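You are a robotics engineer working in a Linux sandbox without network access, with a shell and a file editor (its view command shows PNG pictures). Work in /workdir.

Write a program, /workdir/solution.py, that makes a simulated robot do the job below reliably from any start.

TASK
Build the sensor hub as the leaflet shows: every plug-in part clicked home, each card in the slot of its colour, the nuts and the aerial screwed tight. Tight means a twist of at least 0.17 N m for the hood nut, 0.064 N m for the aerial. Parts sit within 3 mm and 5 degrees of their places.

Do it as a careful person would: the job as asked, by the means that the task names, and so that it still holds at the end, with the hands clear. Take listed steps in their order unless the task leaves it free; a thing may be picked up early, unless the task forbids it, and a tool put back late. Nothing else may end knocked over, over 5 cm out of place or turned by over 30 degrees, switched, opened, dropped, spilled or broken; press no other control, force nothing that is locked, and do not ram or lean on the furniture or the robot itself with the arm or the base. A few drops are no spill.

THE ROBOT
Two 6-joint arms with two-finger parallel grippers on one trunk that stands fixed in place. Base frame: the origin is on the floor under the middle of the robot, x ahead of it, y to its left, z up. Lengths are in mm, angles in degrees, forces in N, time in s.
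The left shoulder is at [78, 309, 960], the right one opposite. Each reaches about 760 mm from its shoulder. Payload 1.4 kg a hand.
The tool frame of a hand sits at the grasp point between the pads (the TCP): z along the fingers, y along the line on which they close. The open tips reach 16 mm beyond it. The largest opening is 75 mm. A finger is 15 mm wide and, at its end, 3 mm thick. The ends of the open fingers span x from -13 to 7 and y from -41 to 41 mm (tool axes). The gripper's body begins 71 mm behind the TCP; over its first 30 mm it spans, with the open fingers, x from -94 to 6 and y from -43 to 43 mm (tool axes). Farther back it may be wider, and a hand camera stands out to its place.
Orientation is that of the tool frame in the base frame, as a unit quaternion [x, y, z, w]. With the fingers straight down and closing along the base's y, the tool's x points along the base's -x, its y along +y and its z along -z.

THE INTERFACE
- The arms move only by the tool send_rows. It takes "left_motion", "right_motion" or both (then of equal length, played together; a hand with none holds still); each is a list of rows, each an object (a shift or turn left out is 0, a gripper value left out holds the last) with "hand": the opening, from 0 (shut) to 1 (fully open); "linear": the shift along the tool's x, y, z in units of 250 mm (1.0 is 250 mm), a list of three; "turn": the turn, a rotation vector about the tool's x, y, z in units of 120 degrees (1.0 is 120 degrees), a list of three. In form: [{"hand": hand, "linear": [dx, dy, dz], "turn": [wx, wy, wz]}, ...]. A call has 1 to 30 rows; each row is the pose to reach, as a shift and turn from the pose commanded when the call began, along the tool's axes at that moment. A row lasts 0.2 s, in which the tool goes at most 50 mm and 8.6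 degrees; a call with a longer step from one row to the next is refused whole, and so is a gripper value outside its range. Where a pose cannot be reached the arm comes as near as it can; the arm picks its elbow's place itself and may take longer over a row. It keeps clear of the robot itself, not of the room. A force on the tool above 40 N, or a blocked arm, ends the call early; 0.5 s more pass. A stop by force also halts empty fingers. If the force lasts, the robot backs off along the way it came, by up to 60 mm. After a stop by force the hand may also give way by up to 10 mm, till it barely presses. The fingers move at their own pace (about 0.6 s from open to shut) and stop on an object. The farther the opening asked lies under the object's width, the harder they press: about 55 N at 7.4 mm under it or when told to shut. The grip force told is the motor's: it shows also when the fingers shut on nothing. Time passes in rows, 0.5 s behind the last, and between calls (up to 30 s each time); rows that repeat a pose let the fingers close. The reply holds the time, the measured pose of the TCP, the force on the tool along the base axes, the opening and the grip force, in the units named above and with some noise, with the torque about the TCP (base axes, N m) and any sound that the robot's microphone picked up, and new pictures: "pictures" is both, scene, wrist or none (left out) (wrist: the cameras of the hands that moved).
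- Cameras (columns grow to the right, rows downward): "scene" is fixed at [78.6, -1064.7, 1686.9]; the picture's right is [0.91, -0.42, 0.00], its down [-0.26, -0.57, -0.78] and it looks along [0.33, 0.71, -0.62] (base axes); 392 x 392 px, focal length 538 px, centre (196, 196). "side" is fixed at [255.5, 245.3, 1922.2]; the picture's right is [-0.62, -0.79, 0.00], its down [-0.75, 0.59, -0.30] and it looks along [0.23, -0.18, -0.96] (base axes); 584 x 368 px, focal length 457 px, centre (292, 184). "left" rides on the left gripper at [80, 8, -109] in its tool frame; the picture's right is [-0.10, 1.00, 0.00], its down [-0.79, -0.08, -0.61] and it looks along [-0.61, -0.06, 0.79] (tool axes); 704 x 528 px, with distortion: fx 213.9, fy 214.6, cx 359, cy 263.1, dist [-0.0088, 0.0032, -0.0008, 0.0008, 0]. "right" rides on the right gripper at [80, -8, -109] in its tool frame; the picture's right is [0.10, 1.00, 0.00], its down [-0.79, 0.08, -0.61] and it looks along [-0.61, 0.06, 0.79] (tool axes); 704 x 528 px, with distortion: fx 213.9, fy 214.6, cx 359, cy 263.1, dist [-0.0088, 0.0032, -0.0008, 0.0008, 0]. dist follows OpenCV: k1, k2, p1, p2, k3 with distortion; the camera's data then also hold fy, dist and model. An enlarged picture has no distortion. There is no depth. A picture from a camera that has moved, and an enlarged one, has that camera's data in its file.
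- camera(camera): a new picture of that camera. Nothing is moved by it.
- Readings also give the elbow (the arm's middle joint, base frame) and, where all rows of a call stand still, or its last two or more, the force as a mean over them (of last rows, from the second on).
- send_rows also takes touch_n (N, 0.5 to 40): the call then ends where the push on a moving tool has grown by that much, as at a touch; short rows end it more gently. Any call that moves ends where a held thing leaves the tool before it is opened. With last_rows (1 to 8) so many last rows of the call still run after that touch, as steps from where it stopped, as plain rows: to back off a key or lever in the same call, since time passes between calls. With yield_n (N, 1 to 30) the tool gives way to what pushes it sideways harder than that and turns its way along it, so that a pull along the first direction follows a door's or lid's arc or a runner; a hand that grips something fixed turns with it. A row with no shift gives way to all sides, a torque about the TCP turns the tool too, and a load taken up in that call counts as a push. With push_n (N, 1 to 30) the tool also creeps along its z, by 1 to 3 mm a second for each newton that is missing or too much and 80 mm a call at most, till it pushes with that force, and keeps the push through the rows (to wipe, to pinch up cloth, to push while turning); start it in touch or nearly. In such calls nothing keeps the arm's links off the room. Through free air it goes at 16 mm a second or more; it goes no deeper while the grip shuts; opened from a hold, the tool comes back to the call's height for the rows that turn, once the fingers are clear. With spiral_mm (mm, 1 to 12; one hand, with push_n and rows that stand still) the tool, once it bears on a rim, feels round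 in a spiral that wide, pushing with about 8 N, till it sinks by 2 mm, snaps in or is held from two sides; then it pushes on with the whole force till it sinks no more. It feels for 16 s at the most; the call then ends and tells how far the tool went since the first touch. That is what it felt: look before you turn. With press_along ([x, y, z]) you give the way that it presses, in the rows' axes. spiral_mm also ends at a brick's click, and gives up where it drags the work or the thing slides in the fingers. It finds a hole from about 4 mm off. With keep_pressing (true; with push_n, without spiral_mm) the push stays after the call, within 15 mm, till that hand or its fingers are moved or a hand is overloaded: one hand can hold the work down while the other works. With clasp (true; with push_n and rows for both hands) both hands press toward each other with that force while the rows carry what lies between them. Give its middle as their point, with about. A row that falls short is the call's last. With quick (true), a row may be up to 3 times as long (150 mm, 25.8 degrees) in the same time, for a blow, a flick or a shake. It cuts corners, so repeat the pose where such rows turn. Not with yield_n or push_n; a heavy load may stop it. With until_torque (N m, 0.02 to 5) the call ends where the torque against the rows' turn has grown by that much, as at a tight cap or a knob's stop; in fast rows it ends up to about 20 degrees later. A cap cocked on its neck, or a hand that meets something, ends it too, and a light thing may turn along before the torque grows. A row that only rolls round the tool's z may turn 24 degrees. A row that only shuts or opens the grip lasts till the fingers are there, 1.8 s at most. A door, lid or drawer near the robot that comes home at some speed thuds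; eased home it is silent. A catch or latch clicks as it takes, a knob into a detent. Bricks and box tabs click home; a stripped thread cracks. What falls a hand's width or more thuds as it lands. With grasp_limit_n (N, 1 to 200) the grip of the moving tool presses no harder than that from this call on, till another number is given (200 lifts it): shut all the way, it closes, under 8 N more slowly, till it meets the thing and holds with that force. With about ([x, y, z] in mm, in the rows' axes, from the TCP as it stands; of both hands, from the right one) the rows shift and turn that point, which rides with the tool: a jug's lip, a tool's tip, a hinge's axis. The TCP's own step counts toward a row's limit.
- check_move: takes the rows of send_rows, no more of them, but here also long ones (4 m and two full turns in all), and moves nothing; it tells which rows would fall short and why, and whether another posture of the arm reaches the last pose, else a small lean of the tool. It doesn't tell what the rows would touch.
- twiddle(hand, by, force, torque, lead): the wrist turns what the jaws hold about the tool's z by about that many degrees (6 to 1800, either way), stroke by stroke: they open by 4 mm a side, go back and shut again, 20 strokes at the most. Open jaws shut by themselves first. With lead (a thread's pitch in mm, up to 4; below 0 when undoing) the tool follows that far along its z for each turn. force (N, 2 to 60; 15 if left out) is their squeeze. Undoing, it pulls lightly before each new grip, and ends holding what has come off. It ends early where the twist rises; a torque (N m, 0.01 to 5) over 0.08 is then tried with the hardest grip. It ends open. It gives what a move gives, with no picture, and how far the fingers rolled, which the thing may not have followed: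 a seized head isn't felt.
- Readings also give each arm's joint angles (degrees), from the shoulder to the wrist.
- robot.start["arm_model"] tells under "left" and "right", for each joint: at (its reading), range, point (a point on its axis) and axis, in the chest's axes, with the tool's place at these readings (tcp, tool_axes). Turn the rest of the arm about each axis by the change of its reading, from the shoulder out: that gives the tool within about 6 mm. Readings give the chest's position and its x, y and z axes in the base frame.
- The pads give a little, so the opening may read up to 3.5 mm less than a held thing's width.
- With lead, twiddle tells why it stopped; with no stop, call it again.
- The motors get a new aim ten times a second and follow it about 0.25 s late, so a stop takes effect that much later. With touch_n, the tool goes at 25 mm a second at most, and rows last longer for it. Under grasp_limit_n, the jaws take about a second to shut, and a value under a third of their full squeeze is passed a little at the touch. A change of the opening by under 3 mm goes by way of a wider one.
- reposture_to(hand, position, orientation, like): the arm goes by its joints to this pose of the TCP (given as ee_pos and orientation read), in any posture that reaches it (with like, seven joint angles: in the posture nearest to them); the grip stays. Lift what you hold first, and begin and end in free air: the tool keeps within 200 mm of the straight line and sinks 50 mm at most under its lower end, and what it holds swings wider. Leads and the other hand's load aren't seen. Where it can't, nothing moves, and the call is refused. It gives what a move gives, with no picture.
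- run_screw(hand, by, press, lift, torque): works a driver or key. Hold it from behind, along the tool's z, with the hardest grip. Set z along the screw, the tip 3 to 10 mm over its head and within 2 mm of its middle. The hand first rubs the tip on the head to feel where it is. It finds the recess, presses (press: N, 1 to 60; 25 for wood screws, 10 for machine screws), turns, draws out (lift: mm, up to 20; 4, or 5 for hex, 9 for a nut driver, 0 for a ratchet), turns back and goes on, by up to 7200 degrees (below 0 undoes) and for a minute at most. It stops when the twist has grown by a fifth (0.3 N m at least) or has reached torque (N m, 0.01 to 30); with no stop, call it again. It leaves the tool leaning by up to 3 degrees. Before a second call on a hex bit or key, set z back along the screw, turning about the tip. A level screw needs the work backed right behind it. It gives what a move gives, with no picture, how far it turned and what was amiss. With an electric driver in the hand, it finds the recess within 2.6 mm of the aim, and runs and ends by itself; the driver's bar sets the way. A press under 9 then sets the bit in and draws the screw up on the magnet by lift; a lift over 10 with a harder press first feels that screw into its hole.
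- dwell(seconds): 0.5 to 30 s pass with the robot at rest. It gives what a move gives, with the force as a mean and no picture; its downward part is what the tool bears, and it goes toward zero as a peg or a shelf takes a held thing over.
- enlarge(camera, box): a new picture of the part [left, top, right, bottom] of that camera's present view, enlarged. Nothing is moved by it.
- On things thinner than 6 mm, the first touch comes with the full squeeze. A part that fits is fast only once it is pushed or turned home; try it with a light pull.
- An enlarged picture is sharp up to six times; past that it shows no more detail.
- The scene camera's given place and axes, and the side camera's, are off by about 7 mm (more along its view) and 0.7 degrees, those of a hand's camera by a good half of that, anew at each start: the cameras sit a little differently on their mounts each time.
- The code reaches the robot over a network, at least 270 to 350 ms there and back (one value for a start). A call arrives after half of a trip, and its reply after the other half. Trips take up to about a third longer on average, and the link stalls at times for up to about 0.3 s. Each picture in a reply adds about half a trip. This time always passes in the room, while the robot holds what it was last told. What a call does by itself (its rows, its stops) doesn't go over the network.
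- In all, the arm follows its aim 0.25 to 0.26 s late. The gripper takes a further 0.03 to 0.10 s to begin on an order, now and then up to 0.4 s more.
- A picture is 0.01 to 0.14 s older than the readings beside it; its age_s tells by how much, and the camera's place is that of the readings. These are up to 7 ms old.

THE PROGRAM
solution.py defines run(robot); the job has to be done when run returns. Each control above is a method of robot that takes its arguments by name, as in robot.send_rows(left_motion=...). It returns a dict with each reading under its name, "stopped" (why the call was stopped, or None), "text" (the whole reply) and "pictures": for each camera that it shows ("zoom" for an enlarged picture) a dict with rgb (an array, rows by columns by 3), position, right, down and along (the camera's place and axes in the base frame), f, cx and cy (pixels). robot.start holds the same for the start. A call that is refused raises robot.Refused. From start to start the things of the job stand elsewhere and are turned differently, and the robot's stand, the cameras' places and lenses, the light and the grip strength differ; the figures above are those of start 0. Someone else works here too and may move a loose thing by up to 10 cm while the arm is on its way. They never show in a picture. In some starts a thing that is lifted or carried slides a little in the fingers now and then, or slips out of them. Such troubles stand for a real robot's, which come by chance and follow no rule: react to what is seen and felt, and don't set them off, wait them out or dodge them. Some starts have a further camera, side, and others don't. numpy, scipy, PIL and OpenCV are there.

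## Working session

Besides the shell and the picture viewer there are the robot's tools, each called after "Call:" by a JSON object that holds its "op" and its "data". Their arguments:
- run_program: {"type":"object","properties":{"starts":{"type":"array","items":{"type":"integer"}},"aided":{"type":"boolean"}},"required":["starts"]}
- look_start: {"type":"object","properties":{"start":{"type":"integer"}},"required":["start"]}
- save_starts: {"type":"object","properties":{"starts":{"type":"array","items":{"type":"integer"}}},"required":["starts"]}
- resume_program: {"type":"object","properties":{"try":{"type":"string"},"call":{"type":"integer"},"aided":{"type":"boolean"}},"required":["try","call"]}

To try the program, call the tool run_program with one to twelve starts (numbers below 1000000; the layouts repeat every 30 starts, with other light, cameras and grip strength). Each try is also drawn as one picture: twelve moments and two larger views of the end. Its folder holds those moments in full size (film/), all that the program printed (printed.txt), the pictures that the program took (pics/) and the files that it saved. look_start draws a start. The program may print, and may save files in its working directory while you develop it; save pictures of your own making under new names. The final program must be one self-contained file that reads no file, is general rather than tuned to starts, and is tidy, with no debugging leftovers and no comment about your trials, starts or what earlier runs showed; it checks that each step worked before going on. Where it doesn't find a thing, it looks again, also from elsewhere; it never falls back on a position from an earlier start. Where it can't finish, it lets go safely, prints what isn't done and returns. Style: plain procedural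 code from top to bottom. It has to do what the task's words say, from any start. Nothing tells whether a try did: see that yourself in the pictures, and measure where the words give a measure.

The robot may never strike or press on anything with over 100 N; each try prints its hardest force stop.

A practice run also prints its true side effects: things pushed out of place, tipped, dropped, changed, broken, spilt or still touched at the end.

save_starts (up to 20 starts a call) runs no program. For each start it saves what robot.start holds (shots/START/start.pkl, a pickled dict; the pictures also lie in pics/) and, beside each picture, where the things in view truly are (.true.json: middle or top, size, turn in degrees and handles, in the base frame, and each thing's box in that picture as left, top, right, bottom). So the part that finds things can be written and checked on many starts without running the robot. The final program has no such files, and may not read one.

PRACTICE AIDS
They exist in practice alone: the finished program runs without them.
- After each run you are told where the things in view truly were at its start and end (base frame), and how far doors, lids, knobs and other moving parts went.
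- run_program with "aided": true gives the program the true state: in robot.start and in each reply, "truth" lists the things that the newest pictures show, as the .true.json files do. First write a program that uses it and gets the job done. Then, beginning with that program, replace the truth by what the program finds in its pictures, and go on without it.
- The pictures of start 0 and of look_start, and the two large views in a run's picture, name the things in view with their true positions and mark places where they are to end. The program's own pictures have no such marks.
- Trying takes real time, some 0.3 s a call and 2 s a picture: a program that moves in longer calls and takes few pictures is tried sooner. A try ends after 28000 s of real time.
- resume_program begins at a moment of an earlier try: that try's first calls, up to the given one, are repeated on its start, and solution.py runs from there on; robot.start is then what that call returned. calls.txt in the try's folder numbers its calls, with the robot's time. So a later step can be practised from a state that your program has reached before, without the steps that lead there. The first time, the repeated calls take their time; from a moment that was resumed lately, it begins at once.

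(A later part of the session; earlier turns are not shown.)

```bash
cd /workdir; cat src/j_grasps.py src/h_plan.py src/g_look.py
```

```text
# ---------------------------------------------------------------- choosing grasps

# The block that the fingers pinch: its middle, length and width, its foot and top, and how low the fingertips go on it.
HOLDS = {'relay': (0, 0, 15, 28, 0, 27, 13), 'fuse': (0, 0, 26, 10, 0, 18, 11), 'flex': (0, 0, 24, 12, 0, 12, 7.2),
         'terminal': (0, 0, 22, 14, 0, 18, 11), 'board': (-3, 8, 22, 39, 0, 24.4, 6), 'hood': (0, 0, 56, 18, LID, LID + 16, LID + 3),
         'nut': (0, 0, 24, 24, 0, 14, 3.5), 'aerial': (0, 0, 15, 15, 0, 28, 7), **{colour: (0, 0, 12, 32, 34, 44, 35) for colour in CARDS}}
TILTS = (-35, -24, -12, 0, 10, 20, 28, 36, 43, 48, 52, 56, 60, 65)
SCREWED = ('nut', 'aerial')
# From how high a part has to come straight down to its place.
HEADROOM = {kind: 80 if kind == 'hood' else 70 if kind == 'board' else 45 if kind in CARDS else 20 for kind in HOLDS}
CHANCE = np.random.default_rng(0)
STAGING = 3.0
MARGIN = 7.0
FAR = 620
OPEN_GRIPPER = edge_points(gripper(75))
# The leaflet's steps: the kind of part, the thing it goes on, and its place on that thing.
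JOBS = [{'kind': kind, 'base': base, 'pose': shift(*place), 'done': False, 'failed': []} for kind, base, place in [
    ('board', 'chassis', (0, 0, PLATE + 10.6)),
    *[(kind, 'board', (x, y, 0)) for kind in CARDS + ('relay', 'fuse') for x, y in PLACES[kind]],
    ('hood', 'chassis', (0, 24, PLATE + 1.8)),
    *[('nut', 'hood', (x, 0, LID)) for x, _ in POSTS],
    *[(kind, 'board', (x, y, 0)) for kind in ('flex', 'terminal') for x, y in PLACES[kind]],
    ('aerial', 'hood', (75, 0, LID + 3))]]


def goal_of(job):
    return pose_of(the(job['base'])) @ job['pose']


def on_chassis(job):
    """The drawn place of a job's part on the chassis."""
    return job['pose'] if job['base'] == 'chassis' else on_chassis(next(base for base in JOBS if base['kind'] == job['base'])) @ job['pose']


def pinch(x, y, low, heading, tilt):
    """The tool's pose with the fingertips over a point and their lowest corner at a height."""
    corner = 6.5 * np.clip(tilt / 40, -1, 1)
    rise = (6.5 - abs(corner)) * abs(np.sin(np.radians(tilt)))
    return shift(x, y, low + rise) @ pointing(heading, tilt) @ shift(0.5 - corner, 0, -16)


def grasp(use, pose, width, tilt, cost=0.0, family=None):
    """A way to hold a thing: what it serves for, the tool's pose in the thing's frame, the width pinched, and a cost."""
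    return {'use': use, 'pose': pose, 'width': width, 'cost': cost + (tilt / 36) ** 2 + 0.5 * (tilt < 0), 'family': family}


def fitting_grasps(kind):
    """The grasps with which a part can be put in its place."""
    x, y, length, width, _, _, low = HOLDS[kind]
    tilts = (0, 4, 8, 12) if kind in SCREWED else TILTS[1:] if kind in BIG else TILTS[1:-3]
    return [grasp('fit', pinch(x, y, low, heading, tilt), length if heading % 180 else width, tilt,
                  tilt / 4 * (kind in SCREWED), (heading % SYMMETRY.get(kind, 360), tilt))
            for heading in range(0, 360, 20 if kind in SCREWED else 90) for tilt in tilts]


def edge_grasps(kind):
    """The grasps across a lying card's side edges, which leave its grip block free for the other hand."""
    return [grasp('give', inv(rest) @ pinch(*apply(rest, vec(0, 0, 23))[:2], TABLE + 0.5, heading, tilt), 56, tilt)
            for rest in resting_poses(kind)[1:3] for heading in (0, 180) for tilt in TILTS[1:-5]]


def block_of(kind, pose):
    x, y, length, width, foot, top, _ = HOLDS[kind]
    return apply(pose, np.array(list(itertools.product(span(x, length), span(y, width), (foot, top)))))


def carrying_grasps(kind, pose, step):
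    """The grasps from above on a thing in any pose. A rough one is askew, and turns the thing as it closes."""
    x, y, _, width, foot, top, low = HOLDS[kind]
    block = block_of(kind, pose)
    middle, level = apply(pose, vec(x, y, 0.4 * foot + 0.6 * top)), pose[:3, np.argmin(np.abs(pose[2, :3]) + (0.1, 0, 0.2))]
    low = max(TABLE + 1.5, block[:, 2].max() - (4.5 if kind in CARDS else max(top - low, 9)))
    grasps, ground = [], apply(pose, MIDDLES[kind] * (1, 1, 0))[2] if lean_of(pose) < 20 else TABLE
    for angle, tilt in itertools.product(range(0, 360, step), TILTS):
        sparing_camera = min(ground + 4 + 2.5 * (tilt - 50.5), block[:, 2].max() - (7 if kind in BIG else 4.5))
        tool = pinch(*middle[:2], max(low, sparing_camera), np.degrees(np.arctan2(level[1], level[0])) + angle, tilt)
        if kind in SCREWED and lean_of(pose) < 45:
            grasps.append(grasp('rough', inv(pose) @ tool, width, tilt, 0, tilt))
        elif (across := np.ptp(block @ tool[:3, 1])) < 62:
            grasps.append(grasp('rough' if angle % 90 else 'carry', inv(pose) @ tool, across, tilt, 0.5 + 4 * (angle % 90 > 0), tilt))
    return grasps


def crowding(opening, pose, cloud, roomy=4.0):
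    gap = clearance(gripper(min(opening, 75)), pose, cloud, roomy)
    return 2.5 * (1 - gap / roomy) ** 2 if gap > 0 else np.inf


def setbacks(failures, grasps):
    """For each hand and grasp, a cost for the times that one like it has failed."""
    costs, poses = np.zeros((2, len(grasps))), np.array([each['pose'] for each in grasps])
    for hand, failed in failures:
        costs[HANDS.index(hand)] += 2 * (np.linalg.norm(twist(inv(failed) @ poses)[:, 3:], axis=1) < 15)
    return costs


def hub_pose():
    """Where the chassis is, or is being taken."""
    return WORLD.get('goal', pose_of(the('chassis')))


def hub_points(job):
    """Points on the hub as it will be when a job's turn has come."""
    before = next(i for i, other in enumerate(JOBS) if other is job)
    return apply(hub_pose(), np.concatenate([SKINS['chassis']] + [
        apply(on_chassis(other), SKINS[other['kind']]) for i, other in enumerate(JOBS) if i < before or other['done']]))


def turning_range(hand, place, hold, most=4.5):
    """The longest run of headings, clockwise, through which a hand can turn a part at a place."""
    angles = np.arange(360, -360, -5)
    tools = place @ np.array([upright(0, 0, 2, angle) for angle in angles]) @ hold
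    return max((run[1:] for run in np.split(angles, np.flatnonzero(approach_cost(hand, tools) > most))), key=len)


def fitting_costs(job, grasps):
    """For each hand and grasp, the cost of finishing a job with it."""
    place, cloud, costs = hub_pose() @ on_chassis(job), hub_points(job), np.full((2, len(grasps)), np.inf)
    if 'goal' not in WORLD:
        cloud = np.concatenate([cloud, obstacles(*[thing for thing in THINGS if thing['home'] or thing['kind'] in ('chassis', job['kind'])])])
    tools = place @ np.array([each['pose'] for each in grasps])
    reaches = np.array([approach_cost(hand, tools, HEADROOM[job['kind']]) for hand in HANDS])
    for family in {each['family'] for each in grasps if each['use'] == 'fit'}:
        alike = [i for i, each in enumerate(grasps) if each['family'] == family]
        if job['kind'] in SCREWED:
            sweeps = vec(*[5 * len(turning_range(hand, place, grasps[alike[0]]['pose'], 2)) for hand in HANDS])
            cost = np.where(sweeps > 40, (240 / (sweeps + 1)) ** 2 - 1, np.inf)
        else:
            cost = np.min([reaches[:, i] + crowding(grasps[i]['width'] + 4, tools[i], cloud, 2.5) for i in alike], 0)
        costs[:, alike] = cost[:, None] + grasps[alike[0]]['cost']
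    costs += setbacks(job['failed'], grasps)
    for i, each in enumerate(grasps):
        if each['use'] == 'give':
            for h in (0, 1):
                takers = [j for j in np.argsort(costs[1 - h]) if grasps[j]['use'] == 'fit' and costs[1 - h, j] < np.inf][:4]
                costs[h, i] = min([costs[1 - h, j] + meeting_cost(each['pose'], grasps[j]) for j in takers], default=np.inf)
    return costs


def meeting_cost(giver, taker):
    """How near two grippers come when both are on a card."""
    lifted = shift(0, 0, 2 * TABLE)
    return crowding(taker['width'] + 16, lifted @ taker['pose'], apply(lifted @ giver, OPEN_GRIPPER), 14)


def hemmed_in(thing):
    """Whether the fingertips may not get down beside a card: it rests on something, or they did not before."""
    return place_of(thing)[2] > TABLE + 7 or abs(lean_of(pose_of(thing)) - 81) > 11 or len(thing['failed']) > 0


def picking_costs(thing, grasps, cloud):
    """For each hand and grasp, the cost of taking a thing from where it is. Notes how far the fingers should open."""
    tools = pose_of(thing) @ np.array([each['pose'] for each in grasps])
    costs = np.array([approach_cost(hand, tools) for hand in HANDS])
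    for i, (each, tool) in enumerate(zip(grasps, tools)):
        if costs[:, i].min() < np.inf:
            cost, each['opening'] = np.inf, 75
            for spare in (16, 11, 7):
                if cost > (16 - spare) / 7 and abs(tool[2, 1]) < 0.6:
                    cost, each['opening'] = min((cost, each['opening']), (
                        crowding(each['width'] + spare, tool, cloud, 3) + (16 - spare) / 7, each['width'] + spare))
            costs[:, i] += cost + each['cost'] + 8 * (each['use'] == 'give' and hemmed_in(thing))
    return costs + setbacks(thing['failed'], grasps)


def movable_for(thing):
    """The small things that could be cleared away to make room for a large one that is still to be picked up."""
    return [other for other in known() if thing['kind'] in BIG and not thing['hand'] and not other['home'] and other['kind'] not in BIG + ('aerial',)]


def spots_for(thing, rests):
    """Poses in which a thing could be put down with room round it, which rest each is, and their costs."""
    kind, movable = thing['kind'], movable_for(thing)
    taken = footprints([corners_of(other) for other in known(thing, *movable) if not other['hand']] + WORLD['kept'])
    room, parts = distance_from(taken | ~WORLD['bench']), np.array([place_of(other) for other in movable]).reshape(-1, 3)
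    radii = vec(*[norm(np.ptp(corners_of(other), axis=0)[:2]) / 2 for other in movable])
    low, high = CORNERS[kind].min(0), CORNERS[kind].max(0)
    lattice = np.array(list(itertools.product(*[np.linspace(a, b, int((b - a) / 25) + 2) for a, b in zip(low, high)])))
    places = GRID[25:125:4, 55:345:4].reshape(-1, 3) * (1, 1, 0)
    places = places[room[cells_of(places)] > 15]
    spots, numbers, costs = [], [], []
    for (number, rest), yaw in itertools.product(enumerate(rests), range(0, 360, 15)):
        turned = turn(0, 0, yaw) @ rest
        gap = room[cells_of(places[:, None] + apply(turned, lattice))].min(1)
        here, gap = places[gap > 8], gap[gap > 8]
        local = apply(inv(turned), parts - here[:, None])
        covered = (np.maximum(low - local, local - high)[..., :2].max(2) < radii + 8).sum(1)
        spots.append(turned + np.pad(here[..., None], ((0, 0), (0, 1), (3, 0))))
        numbers.append(np.full(len(here), number))
        costs.append((np.maximum(0, (25 if kind in BIG else 40) - gap) / 20) ** 2 + covered + number * (kind in BIG)
                     + np.linalg.norm((here - place_of(thing))[:, :2], axis=1) / 600)
    spots, numbers, costs = map(np.concatenate, (spots, numbers, costs))
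    chosen = np.argsort(costs + 7 * CHANCE.random(len(costs)))[:2000]
    return spots[chosen], numbers[chosen], costs[chosen]


def plan(thing, job, must_move=False):
    """The cheapest way to get a thing to where a job needs it, putting it down up to twice for a new grasp.

    Gives the cost and the first step: a hand, a grasp, and the pose in which to put the thing down, or None."""
    kind, pose = thing['kind'], pose_of(thing)
    grasps = fitting_grasps(kind) + (edge_grasps(kind) if kind in CARDS else [])
    last, now = fitting_costs(job, grasps), picking_costs(thing, grasps, obstacles())
    h, i = np.unravel_index(np.argmin(now + last), now.shape)
    direct = np.inf if must_move else now[h, i] + last[h, i], HANDS[h], grasps[i], None
    if direct[0] < STAGING + 2 * last.min() + 0.5:
        return direct
    fallen = kind not in CARDS and lean_of(pose) > 45
    rests = resting_poses(kind)[:5 if fallen else 1] if kind not in CARDS else resting_poses(kind)[slice(7, 11) if lean_of(pose) > 140 else slice(1, 3)]
    rests += [grounded(kind, pose)] * (kind == 'board')
    others = carrying_grasps(kind, pose, 15)
    costs, tilts = picking_costs(thing, others, obstacles()), vec(*[each['family'] for each in others])
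    ranked = [np.where(tilts == tilt, row, np.inf) for row in costs for tilt in TILTS]
    best = sorted({i for row in ranked for i in np.argsort(row)[:6 if fallen else 3] if row[i] < np.inf})
    later = [each for rest in rests[kind not in SCREWED:] if fallen or kind in SCREWED
             for each in carrying_grasps(kind, rest, 90) if each['cost'] > 1]
    grasps += [others[i] for i in best] + later
    now = np.hstack([now, costs[:, best], np.full((2, len(later)), np.inf)])
    last = np.hstack([last, np.full((2, len(grasps) - last.shape[1]), np.inf)])
    cloud = obstacles(thing, *movable_for(thing))
    if must_move:
        last, cloud = np.minimum(last, 25), np.concatenate([cloud, hub_points(job)])
    return min(direct, plan_by_table(thing, rests, grasps, now, last, cloud), key=first)


def plan_by_table(thing, rests, grasps, now, last, cloud):
    """The cheapest plan with stops on the bench, given the costs of each grasp now and at the last, and what is in the way."""
    spots, numbers, price = spots_for(thing, rests)
    if not len(spots):
        return np.inf, None, None, None
    tools, own = np.array([each['pose'] for each in grasps]), vec(*[each['cost'] for each in grasps])
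    there, checked = np.full((len(spots), 2, len(grasps)), np.inf, np.float32), set()
    for (number, rest), (i, each) in itertools.product(enumerate(rests), enumerate(grasps)):
        if abs((rest @ tools[i])[2, 1]) < 0.2 and (cost := crowding(each['width'] + 10, rest @ tools[i], cloud[:0], 3)) < np.inf:
            for h, hand in enumerate(HANDS):
                there[numbers == number, h, i] = cost + approach_cost(hand, spots[numbers == number] @ tools[i])
    for _ in range(250):
        held, stages = last, []
        for _ in range(2):
            onward = (there + own + held).reshape(len(spots), -1)
            via = there + (onward.min(1) + price + STAGING)[:, None, None]
            stages.insert(0, (via, onward, held < last))
            held = np.minimum(last, via.min(0))
        total = now + via.min(0)
        h, i = taken = np.unravel_index(np.argmin(total), total.shape)
        visits = []
        for via, onward, staged in stages:
            spot = np.argmin(via[:, taken[0], taken[1]])
            visits.append((spot, taken[1]))
            taken = np.unravel_index(np.argmin(onward[spot]), last.shape)
            visits.append((spot, taken[1]))
            if not staged[taken]:
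                break
        if np.isinf(total[h, i]) or checked >= set(visits):
            return total[h, i], HANDS[h], grasps[i], spots[visits[0][0]]
        for spot, j in set(visits) - checked:
            cost = crowding(grasps[j]['width'] + 14, spots[spot] @ tools[j] @ shift(0, 0, -3), cloud, 6)
            there[spot, :, j] += cost * (cost > 0.3)
            price[np.linalg.norm((spots - spots[spot])[:, :2, 3], axis=1) < 30] += 0.2 * (cost > 1)
        checked |= set(visits)
    return np.inf, None, None, None


# ---------------------------------------------------------------- ways through free space

PARKED = {hand: shift(250, 520 * s, 1000) @ pointing(40 * s, 10) for hand, s in SIDE.items()}
GRIPPERS = {}
BULGES = np.array([(x, side * y, z) for x, y, z in ((-140, 36, -205), (-140, 36, -132), (-96, 62, -80), (96, 24, -110)) for side in (-1, 1)])


def gripper(opening):
    key = round(opening)
    if key not in GRIPPERS:
        GRIPPERS[key] = finger_shape(key) + WRIST
    return GRIPPERS[key]


def obstacles(*skipped):
    resting = [thing for thing in known(*skipped) if not thing['hand'] and not (thing['home'] and thing['home']['hand'])]
    return np.concatenate([np.zeros((0, 3))] + [apply(pose_of(thing), SKINS[thing['kind']]) for thing in resting])


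def boxed(points, low, high):
    x, y, z = points.T
    return points[(x > low[0]) & (x < high[0]) & (y > low[1]) & (y < high[1]) & (z > low[2]) & (z < high[2])]


def clearance(bodies, pose, cloud, enough=20.0):
    """How far convex bodies at a pose stay from a cloud of points and from the table, which the fingertips may touch."""
    points = np.array([body['points'] for body in bodies])
    lows, highs = apply(pose, points).min(1), apply(pose, points).max(1)
    gap = min(enough, (lows[:, 2] - TABLE + 3 * (points[:, 0, 2] > 0)).min())
    near = boxed(cloud, lows.min(0) - gap, highs.max(0) + gap)
    for body, low, high in zip(bodies, lows, highs):
        if len(near) and len(close := boxed(near, low - gap, high + gap)):
            gap = min(gap, (body['planes'] @ inv(pose) @ np.vstack([close.T, np.ones(len(close))])).max(0).min())
    return gap


def load_of(hand):
    """The gripper's bodies and the box round what it holds."""
    thing, bodies = ARMS[hand]['held'], gripper(ARMS[hand]['width'])
    if thing is None:
        return bodies
    corners = CORNERS[thing['kind']]
    return bodies + [solid(apply(own_pose(thing), box(*zip(corners.min(0), corners.max(0)), 'black')['points']), 'black')]


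def reach_cost(hand, poses):
    """What it costs to have the tool at poses: more near the joints' limits, near the trunk, and with the arm stretched or folded."""
    q = joints_for(hand, poses)
    spare, elbow, rear = leeway(q), q[..., 2], (poses[..., 0, :3] @ BULGES.T).min(-1) + poses[..., 0, 3]
    excesses = (12 - spare) / 8, (np.abs(elbow - 105) - 40) / 30, (52 - elbow) / 9, (185 - rear) / 25, (q[..., 0] - 56) / 8
    cost = sum(np.maximum(0, excess) ** 2 for excess in excesses)
    return np.where((spare > 2.5) & (rear > 150) & (q[..., 0] < 68), cost, np.inf)


def raised(pose, height):
    return shift(0, 0, height) @ pose


def approach_cost(hand, poses, height=20):
    """What it costs to bring the tool down to poses from a height above them."""
    return np.maximum(reach_cost(hand, poses), reach_cost(hand, raised(poses, height)))


def limited(q):
    return np.clip(q, LOWEST + 1, HIGHEST - 1)


def route(hand, goal):
    """A path of joint readings to a tool pose: up, over everything in the way, and down."""
    start, bodies, cloud = tool_pose(hand), load_of(hand), np.concatenate([obstacles(), arm_points(OTHER[hand])])
    far = norm(twist(inv(start) @ goal) * (1, 1, 1, 2, 2, 2)) > 90
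    needed = min(15, clearance(bodies, start, cloud) - 1, clearance(bodies, goal, cloud) - 1)
    points, best = np.concatenate([body['points'] for body in bodies]), None
    for height in range(int(TABLE), 1061, 30):
        up, down = ([limited(joints_for(hand, shift(0, 0, z - pose[2, 3]) @ pose))
                     for z in np.linspace(pose[2, 3], max(height, pose[2, 3]), int(max(0, height - pose[2, 3]) / 45 + 1.99))]
                    for pose in (start, goal))
        across = [tool_pose(hand, q) for q in np.linspace(up[-1], down[-1], int(np.abs(up[-1] - down[-1]).max() / 3) + 3)]
        gap = min(apply(pose, points)[:, 2].min() for pose in across) - TABLE - 45 if far else 20
        if gap > 0:
            gap = min(clearance(bodies, pose, cloud) for pose in across) - (15 if far else needed)
        if best is None or gap > best[0]:
            best = gap, up[1:] + down[::-1]
        if gap >= 0:
            break
    return best[1]


def edge_points(bodies):
    return np.concatenate([np.linspace(body['points'][a], body['points'][b], 7) for body in bodies for a, b, _, _ in body['edges']])


def arm_points(hand, q=None):
    """Points over an arm's gripper and along its links, now or at the joint readings q."""
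    q = ARMS[hand]['q'] if q is None else q
    elbow = apply(shoulder(hand) @ turn(0, 0, -SIDE[hand] * q[0]) @ shift(20, 0, 0) @ turn(0, q[1], 0), vec(0, 0, 264))
    links = np.linspace(elbow, apply(tool_pose(hand, q), vec(-80, 0, -166)), 12)
    links = (links[:, None] + 35 * np.vstack([np.eye(3), -np.eye(3)])).reshape(-1, 3)
    return np.concatenate([links, apply(tool_pose(hand, q), edge_points(load_of(hand)))])


def arm_gap(hand, q, other_q=None):
    """How far an arm at the joint readings q stays from the other one."""
    return cKDTree(arm_points(OTHER[hand], other_q)).query(arm_points(hand, q), distance_upper_bound=100)[0].min()


def park(hand):
    if norm(tool_pose(hand)[:3, 3] - PARKED[hand][:3, 3]) > 40:
        travel(hand, PARKED[hand], alone=False)


def travel(hand, goal, opening=None, alone=True):
    """Goes to a pose through free air. Unless both hands are to work together, the other one makes way first."""
    if alone:
        park(OTHER[hand])
    return any(follow(hand, route(hand, goal), opening=opening) for _ in range(2))


def viewpoint(hand, target, distance, steep=45, heading=None, working=None):
    """A tool pose from which the hand's camera sees a point past its own fingers, the other arm and the things.

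    If the other arm is to work at the point, with the joint readings working, the view runs across its camera's."""
    outward = np.degrees(np.arctan2(*(target - shoulder(hand)[:3, 3])[1::-1]))
    options, other_view = [], unit(target - camera_pose(OTHER[hand], working)[:3, 3]) * (working is not None)
    for yaw, tilt, far in itertools.product(outward + np.arange(-90, 91, 15), range(-20, 51, 10), distance * vec(1, 1.25, 1.6, 2.2)):
        pose = shift(*target) @ pointing(yaw, tilt) @ inv(shift(*lens(hand)[:3, 3] + far * vec(-0.31, 0, 0.95)))
        if (reach := reach_cost(hand, pose)) < np.inf:
            options.append((far / distance * 2 + abs(tilt + 18 - steep) / 30 + abs(wrap(yaw - (outward if heading is None else heading))) / 60
                            + reach / 4 + 5 * (other_view @ pose[:3, :3] @ vec(-0.31, 0, 0.95)) ** 4, pose))
    cloud, other = obstacles(), cKDTree(arm_points(OTHER[hand], working))
    tall = cKDTree(cloud[cloud[:, 2] > target[2] + 20])
    for _, pose in sorted(options, key=first):
        sight = np.linspace((pose @ lens(hand))[:3, 3], target, 60)
        if (other.query(sight[:-int(3600 / distance)])[0].min() > 15 and tall.query(sight)[0].min() > 8
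                and clearance(load_of(hand), pose, cloud, 25) > 20
                and all(arm_gap(hand, joints_for(hand, pose), q) > 70 for q in (None, working))):
            return pose
    return None


# ---------------------------------------------------------------- looking with the hand cameras

def snap(hand, points, margin=0.0):
    """An enlarged picture from the hand's camera that shows the points, with a margin (mm) round them."""
    local = apply(inv(camera_pose(hand)), np.atleast_2d(points))
    depth = np.maximum(local[:, 2:], 30)
    pixels, room = local[:, :2] / depth * 214 + (359, 263), margin * 214 / depth
    low, high = np.maximum((pixels - room).min(0), 0), np.minimum((pixels + room).max(0), (704, 528))
    half = np.clip(((high - low) / (704, 528)).max(), 1 / 6, 1) * vec(352, 264)
    middle = np.clip((low + high) / 2, half, (704, 528) - half)
    return enlarged(hand, [*(middle - half), *(middle + half)])


def enlarged(hand, corners):
    picture = dict(call('enlarge', camera=hand, box=[float(value) for value in corners])['pictures']['zoom'])
    given = frame(picture['position'], np.stack([picture['right'], picture['down'], picture['along']], 1))
    picture.update(hand=hand, q=unchain(hand, inv(shoulder(hand)) @ given @ inv(mount(hand))), width=ARMS[hand]['width'])
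    return picture


def seen_from(picture, thing):
    if thing['hand'] == picture['hand']:
        return inv(lens(picture['hand'])) @ own_pose(thing)
    return inv(camera_pose(picture['hand'], picture['q'])) @ pose_of(thing)


def scenery(picture, thing=None):
    """The fingers and the other things in view, in the camera's frame."""
    hand = picture['hand']
    scene = [(finger_shape(picture['width']), inv(lens(hand))),
             (gripper(ARMS[OTHER[hand]]['width']), inv(camera_pose(hand, picture['q'])) @ tool_pose(OTHER[hand]))]
    scene += [(SHAPES[other['kind']], seen_from(picture, other)) for other in known(thing)]
    corners = [apply(pose, np.concatenate([body['points'] for body in shape])) for shape, pose in scene]
    size = picture['rgb'].shape[1::-1]
    return [item for item, points in zip(scene, corners) if points[:, 2].max() > 20
            and (project(picture, points).max(0) > 0).all() and (project(picture, points).min(0) < size).all()]


def measure(picture, shape, function, slots, others, least, gate, start=None):
    """Fits a shape whose pose in the camera's frame is a function of the state, and corrects the state by it."""
    guess, rates = linearised(function, slots)
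    expected = rates @ WORLD['spread'] @ rates.T
    doubt = np.sqrt(np.linalg.eigvalsh(expected[:3, :3]).max()) * picture['f'] / max(guess[2, 3], 60)
    search = min(4 * doubt + 6, 200) if start is None else 6
    pose, share, found, noise = fit(picture, shape, guess, 4 * expected + np.diag([0.25] * 6), others, search, start)
    return share >= least and correct(rates, found, noise, gate)


def register(picture, thing, least=0.55, gate=50, start=None):
    slots = [SLOTS[hand] for hand in {picture['hand'], thing['hand']} - {None}] + [thing['slots']]
    slots = np.concatenate(slots + [the('chassis')['slots']] * bool(thing['home']))
    return measure(picture, SHAPES[thing['kind']], lambda: seen_from(picture, thing), slots, scenery(picture, thing), least, gate, start)


def observe(hand, thing, margin=10, least=0.55):
    """Takes a picture of a thing and corrects its pose. Tells whether it was seen where it should be."""
    return register(snap(hand, apply(pose_of(thing), CORNERS[thing['kind']]), margin), thing, least)


def find_fingers(hand):
    picture = snap(hand, apply(tool_pose(hand), np.array([(0, -ARMS[hand]['width'] / 2, 0), (0, ARMS[hand]['width'] / 2, 0)])), 40)
    return measure(picture, finger_shape(picture['width']), lambda: inv(lens(hand)), SLOTS[hand][21:], (), 0.4, 60)
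```

```bash
cd /workdir; cat src/m_build.py src/n_main.py src/c_models.py
```

```text
# ---------------------------------------------------------------- building the hub

# How high over its place a part first meets what guides it there, and below which height it is past that.
RIMS = {'board': (6.5, 2.5), 'hood': (13, 3.5), 'nut': (9.5, 7.6), 'aerial': (5.5, 3.8),
        **{kind: (SOCKETS[kind][2], SOCKETS[kind][2] + 0.3) for kind in SOCKETS}, **{colour: (20, 13) for colour in CARDS}}
# For what is screwed on: the grip under which the fingers slip when it is tight, and the twist to reach.
TIGHT = {'nut': (36, 0.26), 'aerial': (30, 0.13)}
# How far a plug leans when it is set into its socket, and how far it is then drawn back from the socket's corner.
LEAN = 7
SETBACK = 3.5


def see_hub(picture, job):
    """Corrects the poses of the hub's large parts by a picture. Tells whether the one that a job builds on was seen."""
    seen = {kind: register(picture, the(kind)) for kind in BIG[::-1] if kind == 'chassis' or the(kind)['home']}
    return seen[job['base']]


def look_at_job(hands, job, thing):
    """Looks at a job's place and its part with each of the hands. Tells whether both were seen."""
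    base = part = False
    for hand in hands:
        big = job['kind'] in BIG
        picture = snap(hand, corners_of(the('chassis')) if big else np.array([goal_of(job)[:3, 3], place_of(thing)]), 10 if big else 60)
        if not (seen := see_hub(picture, job)) and hand == hands[-1] and not base:
            loosen(the('chassis'), (15, 15, 0, 0, 0, 5))
            seen = see_hub(picture, job)
        base |= seen
        part |= see_held(picture, thing)
    return base and part


def height_over(job, thing):
    return apply(inv(goal_of(job)), pose_of(thing)[:3, 3])[2]


def way_round(hand, job):
    """Which way round the held part is to go on: a nut at the start of a stroke, a fuse as suits the hand."""
    if job['kind'] in SCREWED:
        return turn(0, 0, next(iter(turning_range(hand, goal_of(job), inv(own_pose(ARMS[hand]['held'])))), 0) - 6)
    turns, cloud = [turn(0, 0, angle) for angle in range(0, 360, SYMMETRY.get(job['kind'], 360))], obstacles()
    tools = [goal_of(job) @ way @ inv(own_pose(ARMS[hand]['held'])) for way in turns]
    return turns[np.argmin([reach_cost(hand, pose) + min(9, crowding(ARMS[hand]['width'] + 4, pose, cloud, 2.5)) for pose in tools])]


def watching(hand, job, tool):
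    """Brings the other hand to where its camera sees the job from another side. Gives the hands that see it."""
    kind = job['kind']
    target = apply(goal_of(job), vec(80 * SIDE[hand], 0, CORNERS[kind][:, 2].max()) if kind in BIG else vec(0, 0, RIMS[kind][0] + 5))
    view = viewpoint(OTHER[hand], target, 240 if kind in BIG else 210, 55, working=joints_for(hand, tool(0)))
    if view is None:
        return [hand]
    travel(OTHER[hand], view, 75, alone=False)
    return [hand, OTHER[hand]]


def line_up(hand, job, tool):
    """Brings the held part to a little over its place, by sight. Gives the hands that watch, or none if that fails."""
    kind, thing = job['kind'], ARMS[hand]['held']
    heights = (100, 55, 22) if kind == 'hood' else (90, 45, 16) if kind == 'board' else RIMS[kind][0] + vec(35, 9)
    if min(leeway(joints_for(hand, tool(height))) for height in (0, HEADROOM[kind])) < -1:
        return []
    loosen(the('chassis'), (0.3, 0.3, 0, 0, 0, 0.1))
    travel(hand, tool(heights[0]))
    hands = watching(hand, job, tool) if kind not in SOCKETS and holding(hand) else [hand]
    for height in heights[1:]:
        seen = holding(hand) and look_at_job(hands, job, thing)
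        if holding(hand) and hands == [hand] and (not seen or doubt_of(thing) > 1.6):
            hands = watching(hand, job, tool)
            seen = look_at_job(hands, job, thing)
        if not seen:
            return []
        settle(hand, tool(height), 2, 2, goal_of(job)[:3, 3])
        if miss_of(hand, tool(height), pose_of(thing)[:3, 3])[0] > 10:
            return []
    return hands


def leaning(kind, corner, offset):
    """A plug's pose over its socket when it leans toward a corner of it, drawn back from that by an offset."""
    low = shift(*corner * HOLDS[kind][2:4] / 2, 0)
    return shift(*-offset * corner, 0) @ low @ turn(-LEAN * corner[1], LEAN * corner[0], 0) @ inv(low)


def roomy_corners(hand, job, tool):
    """The corners of a socket toward which the held plug can lean, the best first."""
    cloud, kind, corners = obstacles(), job['kind'], np.array(list(itertools.product((-1.0, 1.0), repeat=2)))
    costs = np.zeros(4)
    for (i, corner), offset in itertools.product(enumerate(corners), (0, SETBACK)):
        pose = tool(RIMS[kind][0] - 1, leaning(kind, corner, offset))
        costs[i] += min(20, reach_cost(hand, pose)) + (5 - clearance(gripper(ARMS[hand]['width']), pose, cloud, 5)) ** 2 / 8
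    return [corners[i] for i in np.argsort(costs) if costs[i] < costs.min() + 1.5]


def tuck_in(hand, job, tool, corner):
    """Sets a leaning plug down with its low corner in the socket, pushes that into the socket's corner, and rights it."""
    kind, rim = job['kind'], RIMS[job['kind']][0]
    point, way = apply(goal_of(job), vec(0, 0, rim)), goal_of(job)[:3, :2] @ corner
    settle(hand, tool(rim, leaning(kind, corner, SETBACK)), 1.2, 3, point, 3.5)
    bear(hand, tool(rim - 2, leaning(kind, corner, SETBACK)), point, 2, 4)
    cornered, righted = joints_for(hand, tool(rim - 1.5, leaning(kind, corner, 0))), joints_for(hand, tool(rim - 1.5))
    path = [*np.linspace(ARMS[hand]['q'], cornered, 8)[1:], *np.linspace(cornered, righted, 11), *[righted] * 11]
    sideways, down = np.interp(range(30), (0, 7, 19, 22), (0.8, 3, 3, 0)), np.interp(range(30), (12, 20, 25, 28), (3, 7, 7, 1))
    play({hand: leading(hand, path, 1000) + (np.outer(sideways, way) - np.outer(down, (0, 0, 1))) @ yielding(hand, point)[:, :3].T})


def lower_in(hand, job, tool):
    """Lowers the held part straight into what guides it to its place."""
    kind, point, rim = job['kind'], goal_of(job)[:3, 3], RIMS[job['kind']][0]
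    settle(hand, tool(rim), 0.6, 5, point + (0, 0, rim), *((5, 115) if kind in BIG else (3, 30)))
    bear(hand, tool(rim - 10 if kind in SCREWED else 0), point, 3, 7)


def is_caught(hand, job):
    """Tugs a part that stands on a stud to and fro, which also leads it over the stud's middle. Tells whether it stays put."""
    thing, point, here = ARMS[hand]['held'], goal_of(job)[:3, 3], tool_pose(hand)
    way, ends = 8 * unit((point - pose_of(thing)[:3, 3]) * (1, 1, 0)), []
    for tug in (way, -way):
        play({hand: leading(hand, [joints_for(hand, shift(*tug) @ here)], 3) - 2.5 * yielding(hand, point)[:, 2]})
        ends.append(pose_of(thing)[:2, 3])
    play({hand: leading(hand, [joints_for(hand, here)], 4) - 2.5 * yielding(hand, point)[:, 2]})
    return norm(ends[0] - ends[1]) < 6


def is_in_place(job, thing):
    """Whether a part is past the rim of what guides it; a large one has to be down in its place."""
    kind, (rim, past) = job['kind'], RIMS[job['kind']]
    points = CORNERS[kind] * (1, 1, 0) * (kind in BIG)
    off = apply(inv(goal_of(job)) @ pose_of(thing), points) - points
    height, aside = off[:, 2].max(), np.linalg.norm(off[:, :2], axis=1).max()
    return height < past and aside < 2 + min(rim - height, 7) / 2


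def has_entered(hands, job, thing):
    loosen(thing, (1, 1, 2, 1, 1, 1) if job['kind'] in BIG else (0.3, 0.3, 0.4, 0.5, 0.5, 0.5))
    return (look_at_job(hands, job, thing) or job['kind'] not in BIG) and is_in_place(job, thing)


def clicked(since):
    return WORLD['heard'][since:][-1:] == ['snap']


def grip_anew(hand):
    """Lets a part settle in its socket and takes it again a little higher up. Tells whether the fingers have it."""
    arm, thing = ARMS[hand], ARMS[hand]['held']
    pose = pose_of(thing)
    play({hand: [resting(hand)] * 3}, arm['width'] + 6)
    slide(hand, raised(tool_pose(hand), 2 + (pose @ arm['hold']['pose'] - tool_pose(hand))[2, 3]), pace=6)
    grip(hand, 0)
    set_pose(thing, pose, (1, 1, 1.5, 3, 3, 1), hand)
    return abs(arm['width'] + 1 - arm['hold']['width']) < 3


def push_home(hand, job, tool, since):
    """Bears down on a plug-in part, harder each time, till it has clicked.

    While the board lies loose, one that is all the way down counts without a click: a pull would lift the board."""
    thing, give = ARMS[hand]['held'], -yielding(hand, goal_of(job)[:3, 3])[:, 2]
    for force in (18, 24, 29):
        if force > 18 and not clicked(since) and height_over(job, thing) < min(RIMS[job['kind']][0] - 1.5, 8) and not grip_anew(hand):
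            let_go(hand)
            break
        if not clicked(since):
            rest = resting(hand, joints_for(hand, tool(0)))
            play({hand: [rest + give * part for part in [*np.linspace(6, force, 7), force, force, *np.linspace(force, 2, 5)]]})
    return clicked(since) or (not the('hood')['home'] and height_over(job, thing) < 2)


def twist_of(hand):
    """The torque that the wrist's roll joint exerts beyond its friction."""
    return np.radians(abs(ARMS[hand]['aim'] - ARMS[hand]['q'])[5] - FRICTION[5]) * STIFFNESS[5]


def stays_on(hand):
    """Pulls lightly at the held part. Tells whether its thread holds it."""
    here = tool_pose(hand)
    play({hand: leading(hand, [joints_for(hand, raised(here, 8))], 4)})
    rise = (tool_pose(hand) - here)[2, 3]
    play({hand: [resting(hand)] * 2})
    return rise < 4.5


def screw_home(hand, job):
    """Turns a nut or the aerial down its thread stroke by stroke, till two slow tries have met the twist that it needs."""
    thing, (squeeze, wanted), point = ARMS[hand]['held'], TIGHT[job['kind']], goal_of(job)[:3, 3]
    hold, width = inv(own_pose(thing)), ARMS[hand]['width']
    angles = turning_range(hand, goal_of(job), hold)
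    if len(angles) < 9:
        return False

    def stroke(height, sweep, step=20):
        return [joints_for(hand, goal_of(job) @ upright(0, 0, height, angles[0] - angle) @ hold) for angle in np.linspace(0, sweep, int(sweep / step) + 2)]

    def pressing(path, pace):
        aims = leading(hand, path, pace)
        return {hand: aims[:1] + list(aims[1:] - 1.5 * yielding(hand, point)[:, 2])}

    def resists():
        for q in stroke(height, min(55, sweep), 8)[1:]:
            if not play(pressing([q], 18)) or twist_of(hand) > wanted:
                return ARMS[hand]['synced']
        return False
    park(OTHER[hand])
    height, sweep, stiff, tight, turned = height_over(job, thing), np.ptp(angles), False, 0, 0
    for _ in range(2 * int(3000 / sweep) + 6):
        grip(hand, 0, grasp_limit_n=squeeze)
        if abs(ARMS[hand]['width'] - width) > 4:
            grip(hand, width + 10, grasp_limit_n=200)
            let_go(hand)
            lose(thing)
            return False
        if stiff:
            stiff = resists()
            tight += stiff
        else:
            stiff = not play(pressing(stroke(height, sweep)[1:], 130), quick=True, until_torque=wanted) or twist_of(hand) > wanted
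            if not turned and not stays_on(hand):
                grip(hand, 0, grasp_limit_n=200)
                return False
            turned += sweep
        if tight == 2 or turned > 4000:
            break
        grip(hand, width + 26)
        height, back = 1.5, (angles[0] - yaw_of(inv(goal_of(job)) @ pose_of(thing)) + 30) % 360 - 30
        follow(hand, stroke(9, max(back, 0))[::-1], 130, quick=True)
        settle(hand, tool_pose(hand, stroke(height, 0)[0]), 1.5, 3)
    grip(hand, width + 10, grasp_limit_n=200)
    if not tight:
        print(f"The {job['kind']} turns on and on, and may not be tight.")
    return True


def set_home(job, thing):
    kind, turned = job['kind'], yaw_of(inv(goal_of(job)) @ pose_of(thing))
    slack = (0.5, 0.5, 0.3, 0.1, 0.1, 0.2) if kind in BIG else (0.3, 0.3, 0.5, 1, 1, 1)
    set_pose(thing, goal_of(job) @ turn(0, 0, turned - wrap(turned, SYMMETRY.get(kind, 360))), slack, home=the(job['base']))
    job['done'] = True


def fit_in(hand, job):
    """Puts the held part in its place, and lets go of it once it is home."""
    thing, kind, way = ARMS[hand]['held'], job['kind'], way_round(hand, job)

    def tool(height, lean=np.eye(4)):
        return goal_of(job) @ shift(0, 0, height) @ lean @ way @ inv(own_pose(thing))
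    job['failed'].append((hand, ARMS[hand]['hold']['pose']))
    hands = line_up(hand, job, tool)
    for number in range(6):
        since = len(WORLD['heard'])
        if number == 1 and hands == [hand]:
            hands = watching(hand, job, tool)
        if not (hands and holding(hand) and look_at_job(hands, job, thing)):
            return
        if kind in SOCKETS:
            corners = roomy_corners(hand, job, tool)
            tuck_in(hand, job, tool, corners[number % len(corners)])
        else:
            lower_in(hand, job, tool)
        if clicked(since) or ((kind not in SCREWED or is_caught(hand, job)) and has_entered(hands, job, thing)):
            if kind in BIG or (screw_home(hand, job) if kind in SCREWED else push_home(hand, job, tool, since)):
                job['failed'].pop()
                if thing['hand']:
                    let_go(hand)
                return set_home(job, thing)
        if not holding(hand):
            return
        slide(hand, raised(tool_pose(hand), max(4, RIMS[kind][0] + 9 - height_over(job, thing))), pace=12)
        if kind in SCREWED:
            hands = line_up(hand, job, tool) if abs(yaw_of(inv(tool(0)) @ tool_pose(hand))) > 30 else hands


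def check_board():
    """Looks from two sides whether the board still sits on its pins, and puts it back if it does not."""
    job, board, seen = JOBS[0], the('board'), False
    if not job['done'] or the('hood')['home']:
        return
    set_pose(board, pose_of(board), (3, 3, 3, 2, 2, 2))
    for hand in HANDS:
        if (view := viewpoint(hand, goal_of(job)[:3, 3], 300)) is not None:
            travel(hand, view, 75)
            loosen(the('chassis'), (2, 2, 0, 0, 0, 1))
            picture = snap(hand, corners_of(the('chassis')), 15)
            seen |= register(picture, the('chassis')) & register(picture, board)
    if seen and is_in_place(job, board):
        return set_home(job, board)
    job['done'] = False
    do_job(job)


def do_job(job):
    """Fetches a part and fits it, with several tries. The board is checked before it is covered, and after a setback on it."""
    for number in range(5):
        if not job['done'] and (job['kind'] == 'hood' or (number and job['base'] == 'board')):
            check_board()
        hand = fetch(job) if not job['done'] and (job['base'] == 'chassis' or the(job['base'])['home']) else None
        if hand is None:
            break
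        fit_in(hand, job)
        set_aside(hand)


def prepare():
    pictures = survey(lambda: False)
    look_round([thing['kind'] for thing in THINGS if not thing['found']], lambda: len(known()) == len(THINGS))
    if search('chassis'):
        map_table(pictures)


def attempt(step, *arguments):
    """Runs a step. If the robot refuses a call in it, the hands put down what they hold."""
    for action in (lambda: step(*arguments), clear_hands):
        try:
            return action()
        except WORLD['robot'].Refused as refusal:
            print('Refused:', refusal)
            for arm in ARMS.values():
                arm['synced'] = False


def clear_hands():
    for hand in HANDS:
        set_aside(hand)
    for hand in HANDS:
        park(hand)


def run(robot):
    begin(robot)
    attempt(prepare)
    if the('chassis')['found']:
        attempt(place_chassis)
        for job in JOBS:
            attempt(do_job, job)
    attempt(clear_hands)
    undone = [job['kind'] for job in JOBS if not job['done']]
    print('Not done: ' + ', '.join(undone) if undone else 'The hub is built.')


# ---------------------------------------------------------------- shapes of the things

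COLOURS = {
    'table': (140, 146, 144), 'pcb': (25, 85, 58), 'cream': (190, 182, 150), 'green': (55, 150, 70),
    'black': (28, 28, 30), 'white': (200, 200, 195), 'gold': (185, 145, 50), 'metal': (165, 165, 178),
    'post': (120, 122, 118), 'blue': (35, 90, 180), 'yellow': (210, 175, 35), 'red': (180, 40, 40),
    'orange': (215, 105, 30), 'purple': (115, 40, 160), 'hood': (50, 80, 120), 'brown': (90, 55, 30),
    'finger': (40, 40, 40)}
MATERIALS = list(COLOURS)
CARDS = ('blue', 'yellow', 'red')


def solid(points, material, radius=0.0):
    """A convex body: its corners, face planes, edges with their two faces, and edge radius."""
    points = np.array(points, float)
    hull = ConvexHull(points)
    planes, face = np.unique(hull.equations.round(5) + 0.0, axis=0, return_inverse=True)
    edges = [[*(set(corners) & set(hull.simplices[j])), face[i], face[j]]
             for i, corners in enumerate(hull.simplices) for j in hull.neighbors[i] if face[i] < face[j]]
    return {'points': points, 'planes': planes, 'edges': np.array(edges), 'radius': radius,
            'material': MATERIALS.index(material)}


def box(xs, ys, zs, material, radius=0.0):
    return solid(list(itertools.product(xs, ys, zs)), material, radius)


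def span(middle, size):
    return middle - size / 2, middle + size / 2


def rod(x, y, zs, width, material, sides=16, top=None, phase=0.0):
    angles = (np.arange(sides) + phase) * 2 * np.pi / sides
    return solid([(x + w / 2 * np.cos(a), y + w / 2 * np.sin(a), z)
                  for z, w in zip(zs, (width, top or width)) for a in angles], material)


def wall(xs, ys, height, material, inner):
    """A socket's wall, chamfered at the top on its inner side (an axis and a sign)."""
    points = [(x, y, z) for x in xs for y in ys for z in (0, height - 1.2, height)]
    axis, sign = inner
    edge = (xs, ys)[axis][sign > 0]
    return solid([np.array(p) - np.eye(3)[axis] * sign * 1.2 * (p[2] == height and p[axis] == edge)
                  for p in points], material)


def socket(x, y, length, width, height, material, key=None):
    xs, ys = span(x, length), span(y, width)
    fronts = [xs] if key is None else [(xs[0], x + key - 2.1), (x + key + 2.1, xs[1])]
    return [wall((xs[0], xs[0] + 2), ys, height, material, (0, 1)),
            wall((xs[1] - 2, xs[1]), ys, height, material, (0, -1)),
            wall(xs, (ys[1] - 2, ys[1]), height, material, (1, -1))] + [
        wall(part, (ys[0], ys[0] + 2), height, material, (1, 1)) for part in fronts]


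def finger_shape(width):
    """Both fingers at an opening and the gripper's body, in the tool frame."""
    sections = [(16, -7, 0, 2), (-10, -30.4, 0.8, 6.5), (-30, -47.8, 2, 14.8), (-50, -75, 4.1, 23.3), (-62, -94, 4.6, 24)]
    shape = [box((-96, 8), (-62, 62), (-100, -60), 'finger')]
    for side in (-1, 1):
        rings = [[(x, side * (width / 2 + y), z) for x in (back, 6) for y in (inner, outer)]
                 for z, back, inner, outer in sections]
        shape += [solid(a + b, 'finger') for a, b in zip(rings, rings[1:])]
    return shape


def card_shape(colour):
    return [box((-0.7, 0.7), (-28, 28), (5, 34), colour), box((-0.7, 0.7), (-28, 6.7), (0, 5), colour),
            box((-0.7, 0.7), (9.3, 28), (0, 5), colour), box((-6, 6), (-16, 16), (34, 44), colour, 1),
            box((0.7, 1.7), (-11, -1), (14.5, 24.5), 'black'), box((0.7, 1.7), (5, 15), (16.5, 21.5), 'black'),
            rod(0, -10, (44, 44.1), 5.5, 'white')]


# Where the plug-in parts go on the board, and the sockets' length, width, height, material and key.
PLACES = {'blue': [(-95, 20)], 'yellow': [(-67, 20)], 'red': [(-39, 20)],
          'relay': [(98, 38), (66, 38), (34, 38)], 'fuse': [(82, -3), (42, -3)],
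          'flex': [(-96, -48), (-64, -48), (-32, -48), (0, -48)], 'terminal': [(32, -48), (64, -48), (96, -48)]}
SOCKETS = {'relay': (19.6, 32.6, 7, 'black', 3.8), 'fuse': (30.6, 14.6, 6, 'black', None),
           'flex': (28.6, 16.6, 4.2, 'cream', 5), 'terminal': (26.6, 18.6, 6, 'green', 5)}
PLATE = 16.7
LID = 65
PINS = [(-109, 58), (109, -12)]
STANDOFFS = [(x, y) for x in (-109, 0, 109) for y in (-58, 58)] + PINS[1:]
POSTS = [(-125, 24), (125, 24)]


def board_shape():
    shape = [box((-115, 115), (-65, 65), (-1.6, 0), 'pcb'), box((-14, 8), (-11.5, 27.5), (0, 24.4), 'black', 1),
             box(span(-3, 18.5), span(8, 7.5), (24.4, 24.45), 'white')]
    shape += [rod(x, y, (0, 0.05), 7.7, 'gold') for x, y in PINS]
    shape += [box(span(x, 7.8), span(-31, 4.4), (0, 1), 'black') for x in range(-100, 100, 32)]
    for colour in CARDS:
        x, y = PLACES[colour][0]
        shape += [box(span(x, 18.6), span(y, 69.3), (0, 0.05), colour), box(span(x, 6.7), span(y, 40.4), (0, 7.4), 'black')]
        shape += [box(span(x, 7.9), span(y + side * 28.2, 7.3), (0, 20), 'white') for side in (-1, 1)]
    return shape + [body for kind in SOCKETS for x, y in PLACES[kind] for body in socket(x, y, *SOCKETS[kind])]


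def chassis_shape():
    return ([box((-145, 145), (-75, 75), (4.5, PLATE - 1), 'table'), box((-145, 145), (-75, 75), (PLATE - 1, PLATE), 'metal', 0.5)]
            + [rod(x, y, (PLATE, PLATE + 9), 8.5, 'gold', 6, phase=0.5) for x, y in STANDOFFS]
            + [rod(x, y, (PLATE + 9, PLATE + 14.5), 3.7, 'post', 8) for x, y in PINS]
            + [rod(x, y, (PLATE, PLATE + 63.2), 11.4, 'post', 6, phase=0.5) for x, y in POSTS]
            + [rod(x, y, (PLATE + 63.2, PLATE + 76.4), 6, 'post', 8) for x, y in POSTS]
            + [rod(x, y, (PLATE + 76.4, PLATE + 79), 6, 'post', 8, top=3.5) for x, y in POSTS])


def hood_shape():
    return [box((-138, 138), (-46.8, 46.8), (11.5, LID), 'hood', 0.5), box((-137, 137), (44, 46.85), (0, LID - 3), 'hood', 0.5),
            *[box(span(x, 3), (-46.9, 46.9), (0, LID - 3), 'hood', 0.5) for x in (-136.55, 136.55)],
            box(span(0, 54), span(0, 16.6), (LID, LID + 15.5), 'black', 1.5), box(span(-70, 67), span(-30, 14.3), (LID, LID + 0.05), 'white'),
            rod(75, 0, (LID, LID + 3), 12, 'gold', 6, phase=0.5), rod(75, 0, (LID + 3, LID + 10), 5, 'gold', 8),
            *[rod(x, 0, (LID, LID + 0.05), 5.2, 'black') for x, _ in POSTS]]


SHAPES = {
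    'chassis': chassis_shape(), 'board': board_shape(), 'hood': hood_shape(),
    **{colour: card_shape(colour) for colour in CARDS},
    'relay': [box((-7.5, 7.5), (-14, 14), (4.2, 27), 'orange', 1), box(span(0, 14.3), span(0, 27.3), (0, 4.2), 'black'),
              box(span(3.8, 3.3), (-16, -14), (1, 4.4), 'orange'), box(span(0, 6.8), span(-10.8, 3.4), (27, 27.1), 'white')],
    'fuse': [box((-13, 13), (-5, 5), (0, 18), 'purple', 1)] + [box(span(x, 6.1), (-5.1, 5.1), (0, 5), 'white') for x in (-8, 8)],
    'flex': [box((-12, 12), (-6.1, 6.1), (0, 12), 'cream', 1), box(span(5.1, 2.9), (-8.3, -6), (1, 3.4), 'cream'),
             box(span(-5.5, 9.7), (-0.2, 0.2), (12, 30.7), 'brown'), box(span(-5.5, 9.7), span(0, 3.8), (30.7, 37.4), 'black', 0.5)]
    + [box(span(x, 1.8), (-6.2, 6.2), (0, 5.1), 'table', 0.4) for x in (-11.2, 11.2)],
    'terminal': [box((-11, 11), (-7, 7), (0, 18), 'green', 1), box(span(5, 3), (-9, -7), (1, 5), 'green')]
    + [box(span(x, 4), (-7.1, -7), (8.8, 13.3), 'black') for x in (-7.1, 0, 7.1)]
    + [rod(x, 1, (18, 18.2), 4.5, 'white') for x in (-7.1, 0, 7.1)],
    'nut': [rod(0, 0, (4, 14), 24.2, 'black', 20), rod(0, 0, (0, 4), 13, 'black')],
    'aerial': [rod(0, 0, (0, 13.4), 15.2, 'gold'), rod(0, 0, (13.4, 28), 15.3, 'black'), rod(0, 0, (28, 34.5), 15.3, 'black', top=9.8),
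               rod(0, 0, (34.5, 74), 9.8, 'black', top=8), rod(0, 0, (74, 76), 8, 'black', top=5)]}
CORNERS = {kind: np.concatenate([body['points'] for body in shape]) for kind, shape in SHAPES.items()}
MIDDLES = {kind: (points.min(0) + points.max(0)) / 2 for kind, points in CORNERS.items()}
COUNTS = {'chassis': 1, 'board': 1, 'hood': 1, **{kind: len(PLACES[kind]) for kind in PLACES}, 'nut': 2, 'aerial': 1}
SYMMETRY = {'fuse': 180, 'nut': 20, 'aerial': 20}
WRIST = [box((-76, -12), (-32, 32), (-205, -100), 'finger'), box((-140, -12), (-36, 36), (-205, -132), 'finger'),
         box((8, 66), (-22, 22), (-125, -80), 'finger'), box((64, 96), (-24, 24), (-126, -94), 'finger')]


def skin(shape):
    """Points on the surface of a shape, for finding how near something comes to it."""
    cloud = []
    for body in shape:
        low, high = body['points'].min(0), body['points'].max(0)
        if high[2] - low[2] > 0.3:
            spacing = 2.5 if (high - low).max() < 100 else 5
            axes = [np.linspace(a, b, int((b - a) / spacing) + 2) for a, b in zip(low, high)]
            grid = np.stack(np.meshgrid(*axes), -1).reshape(-1, 3)
            cloud += [grid[(grid == high).any(1) | (grid == low)[:, :2].any(1)]]
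    return np.concatenate(cloud)


SKINS = {kind: skin(shape) for kind, shape in SHAPES.items()}
```

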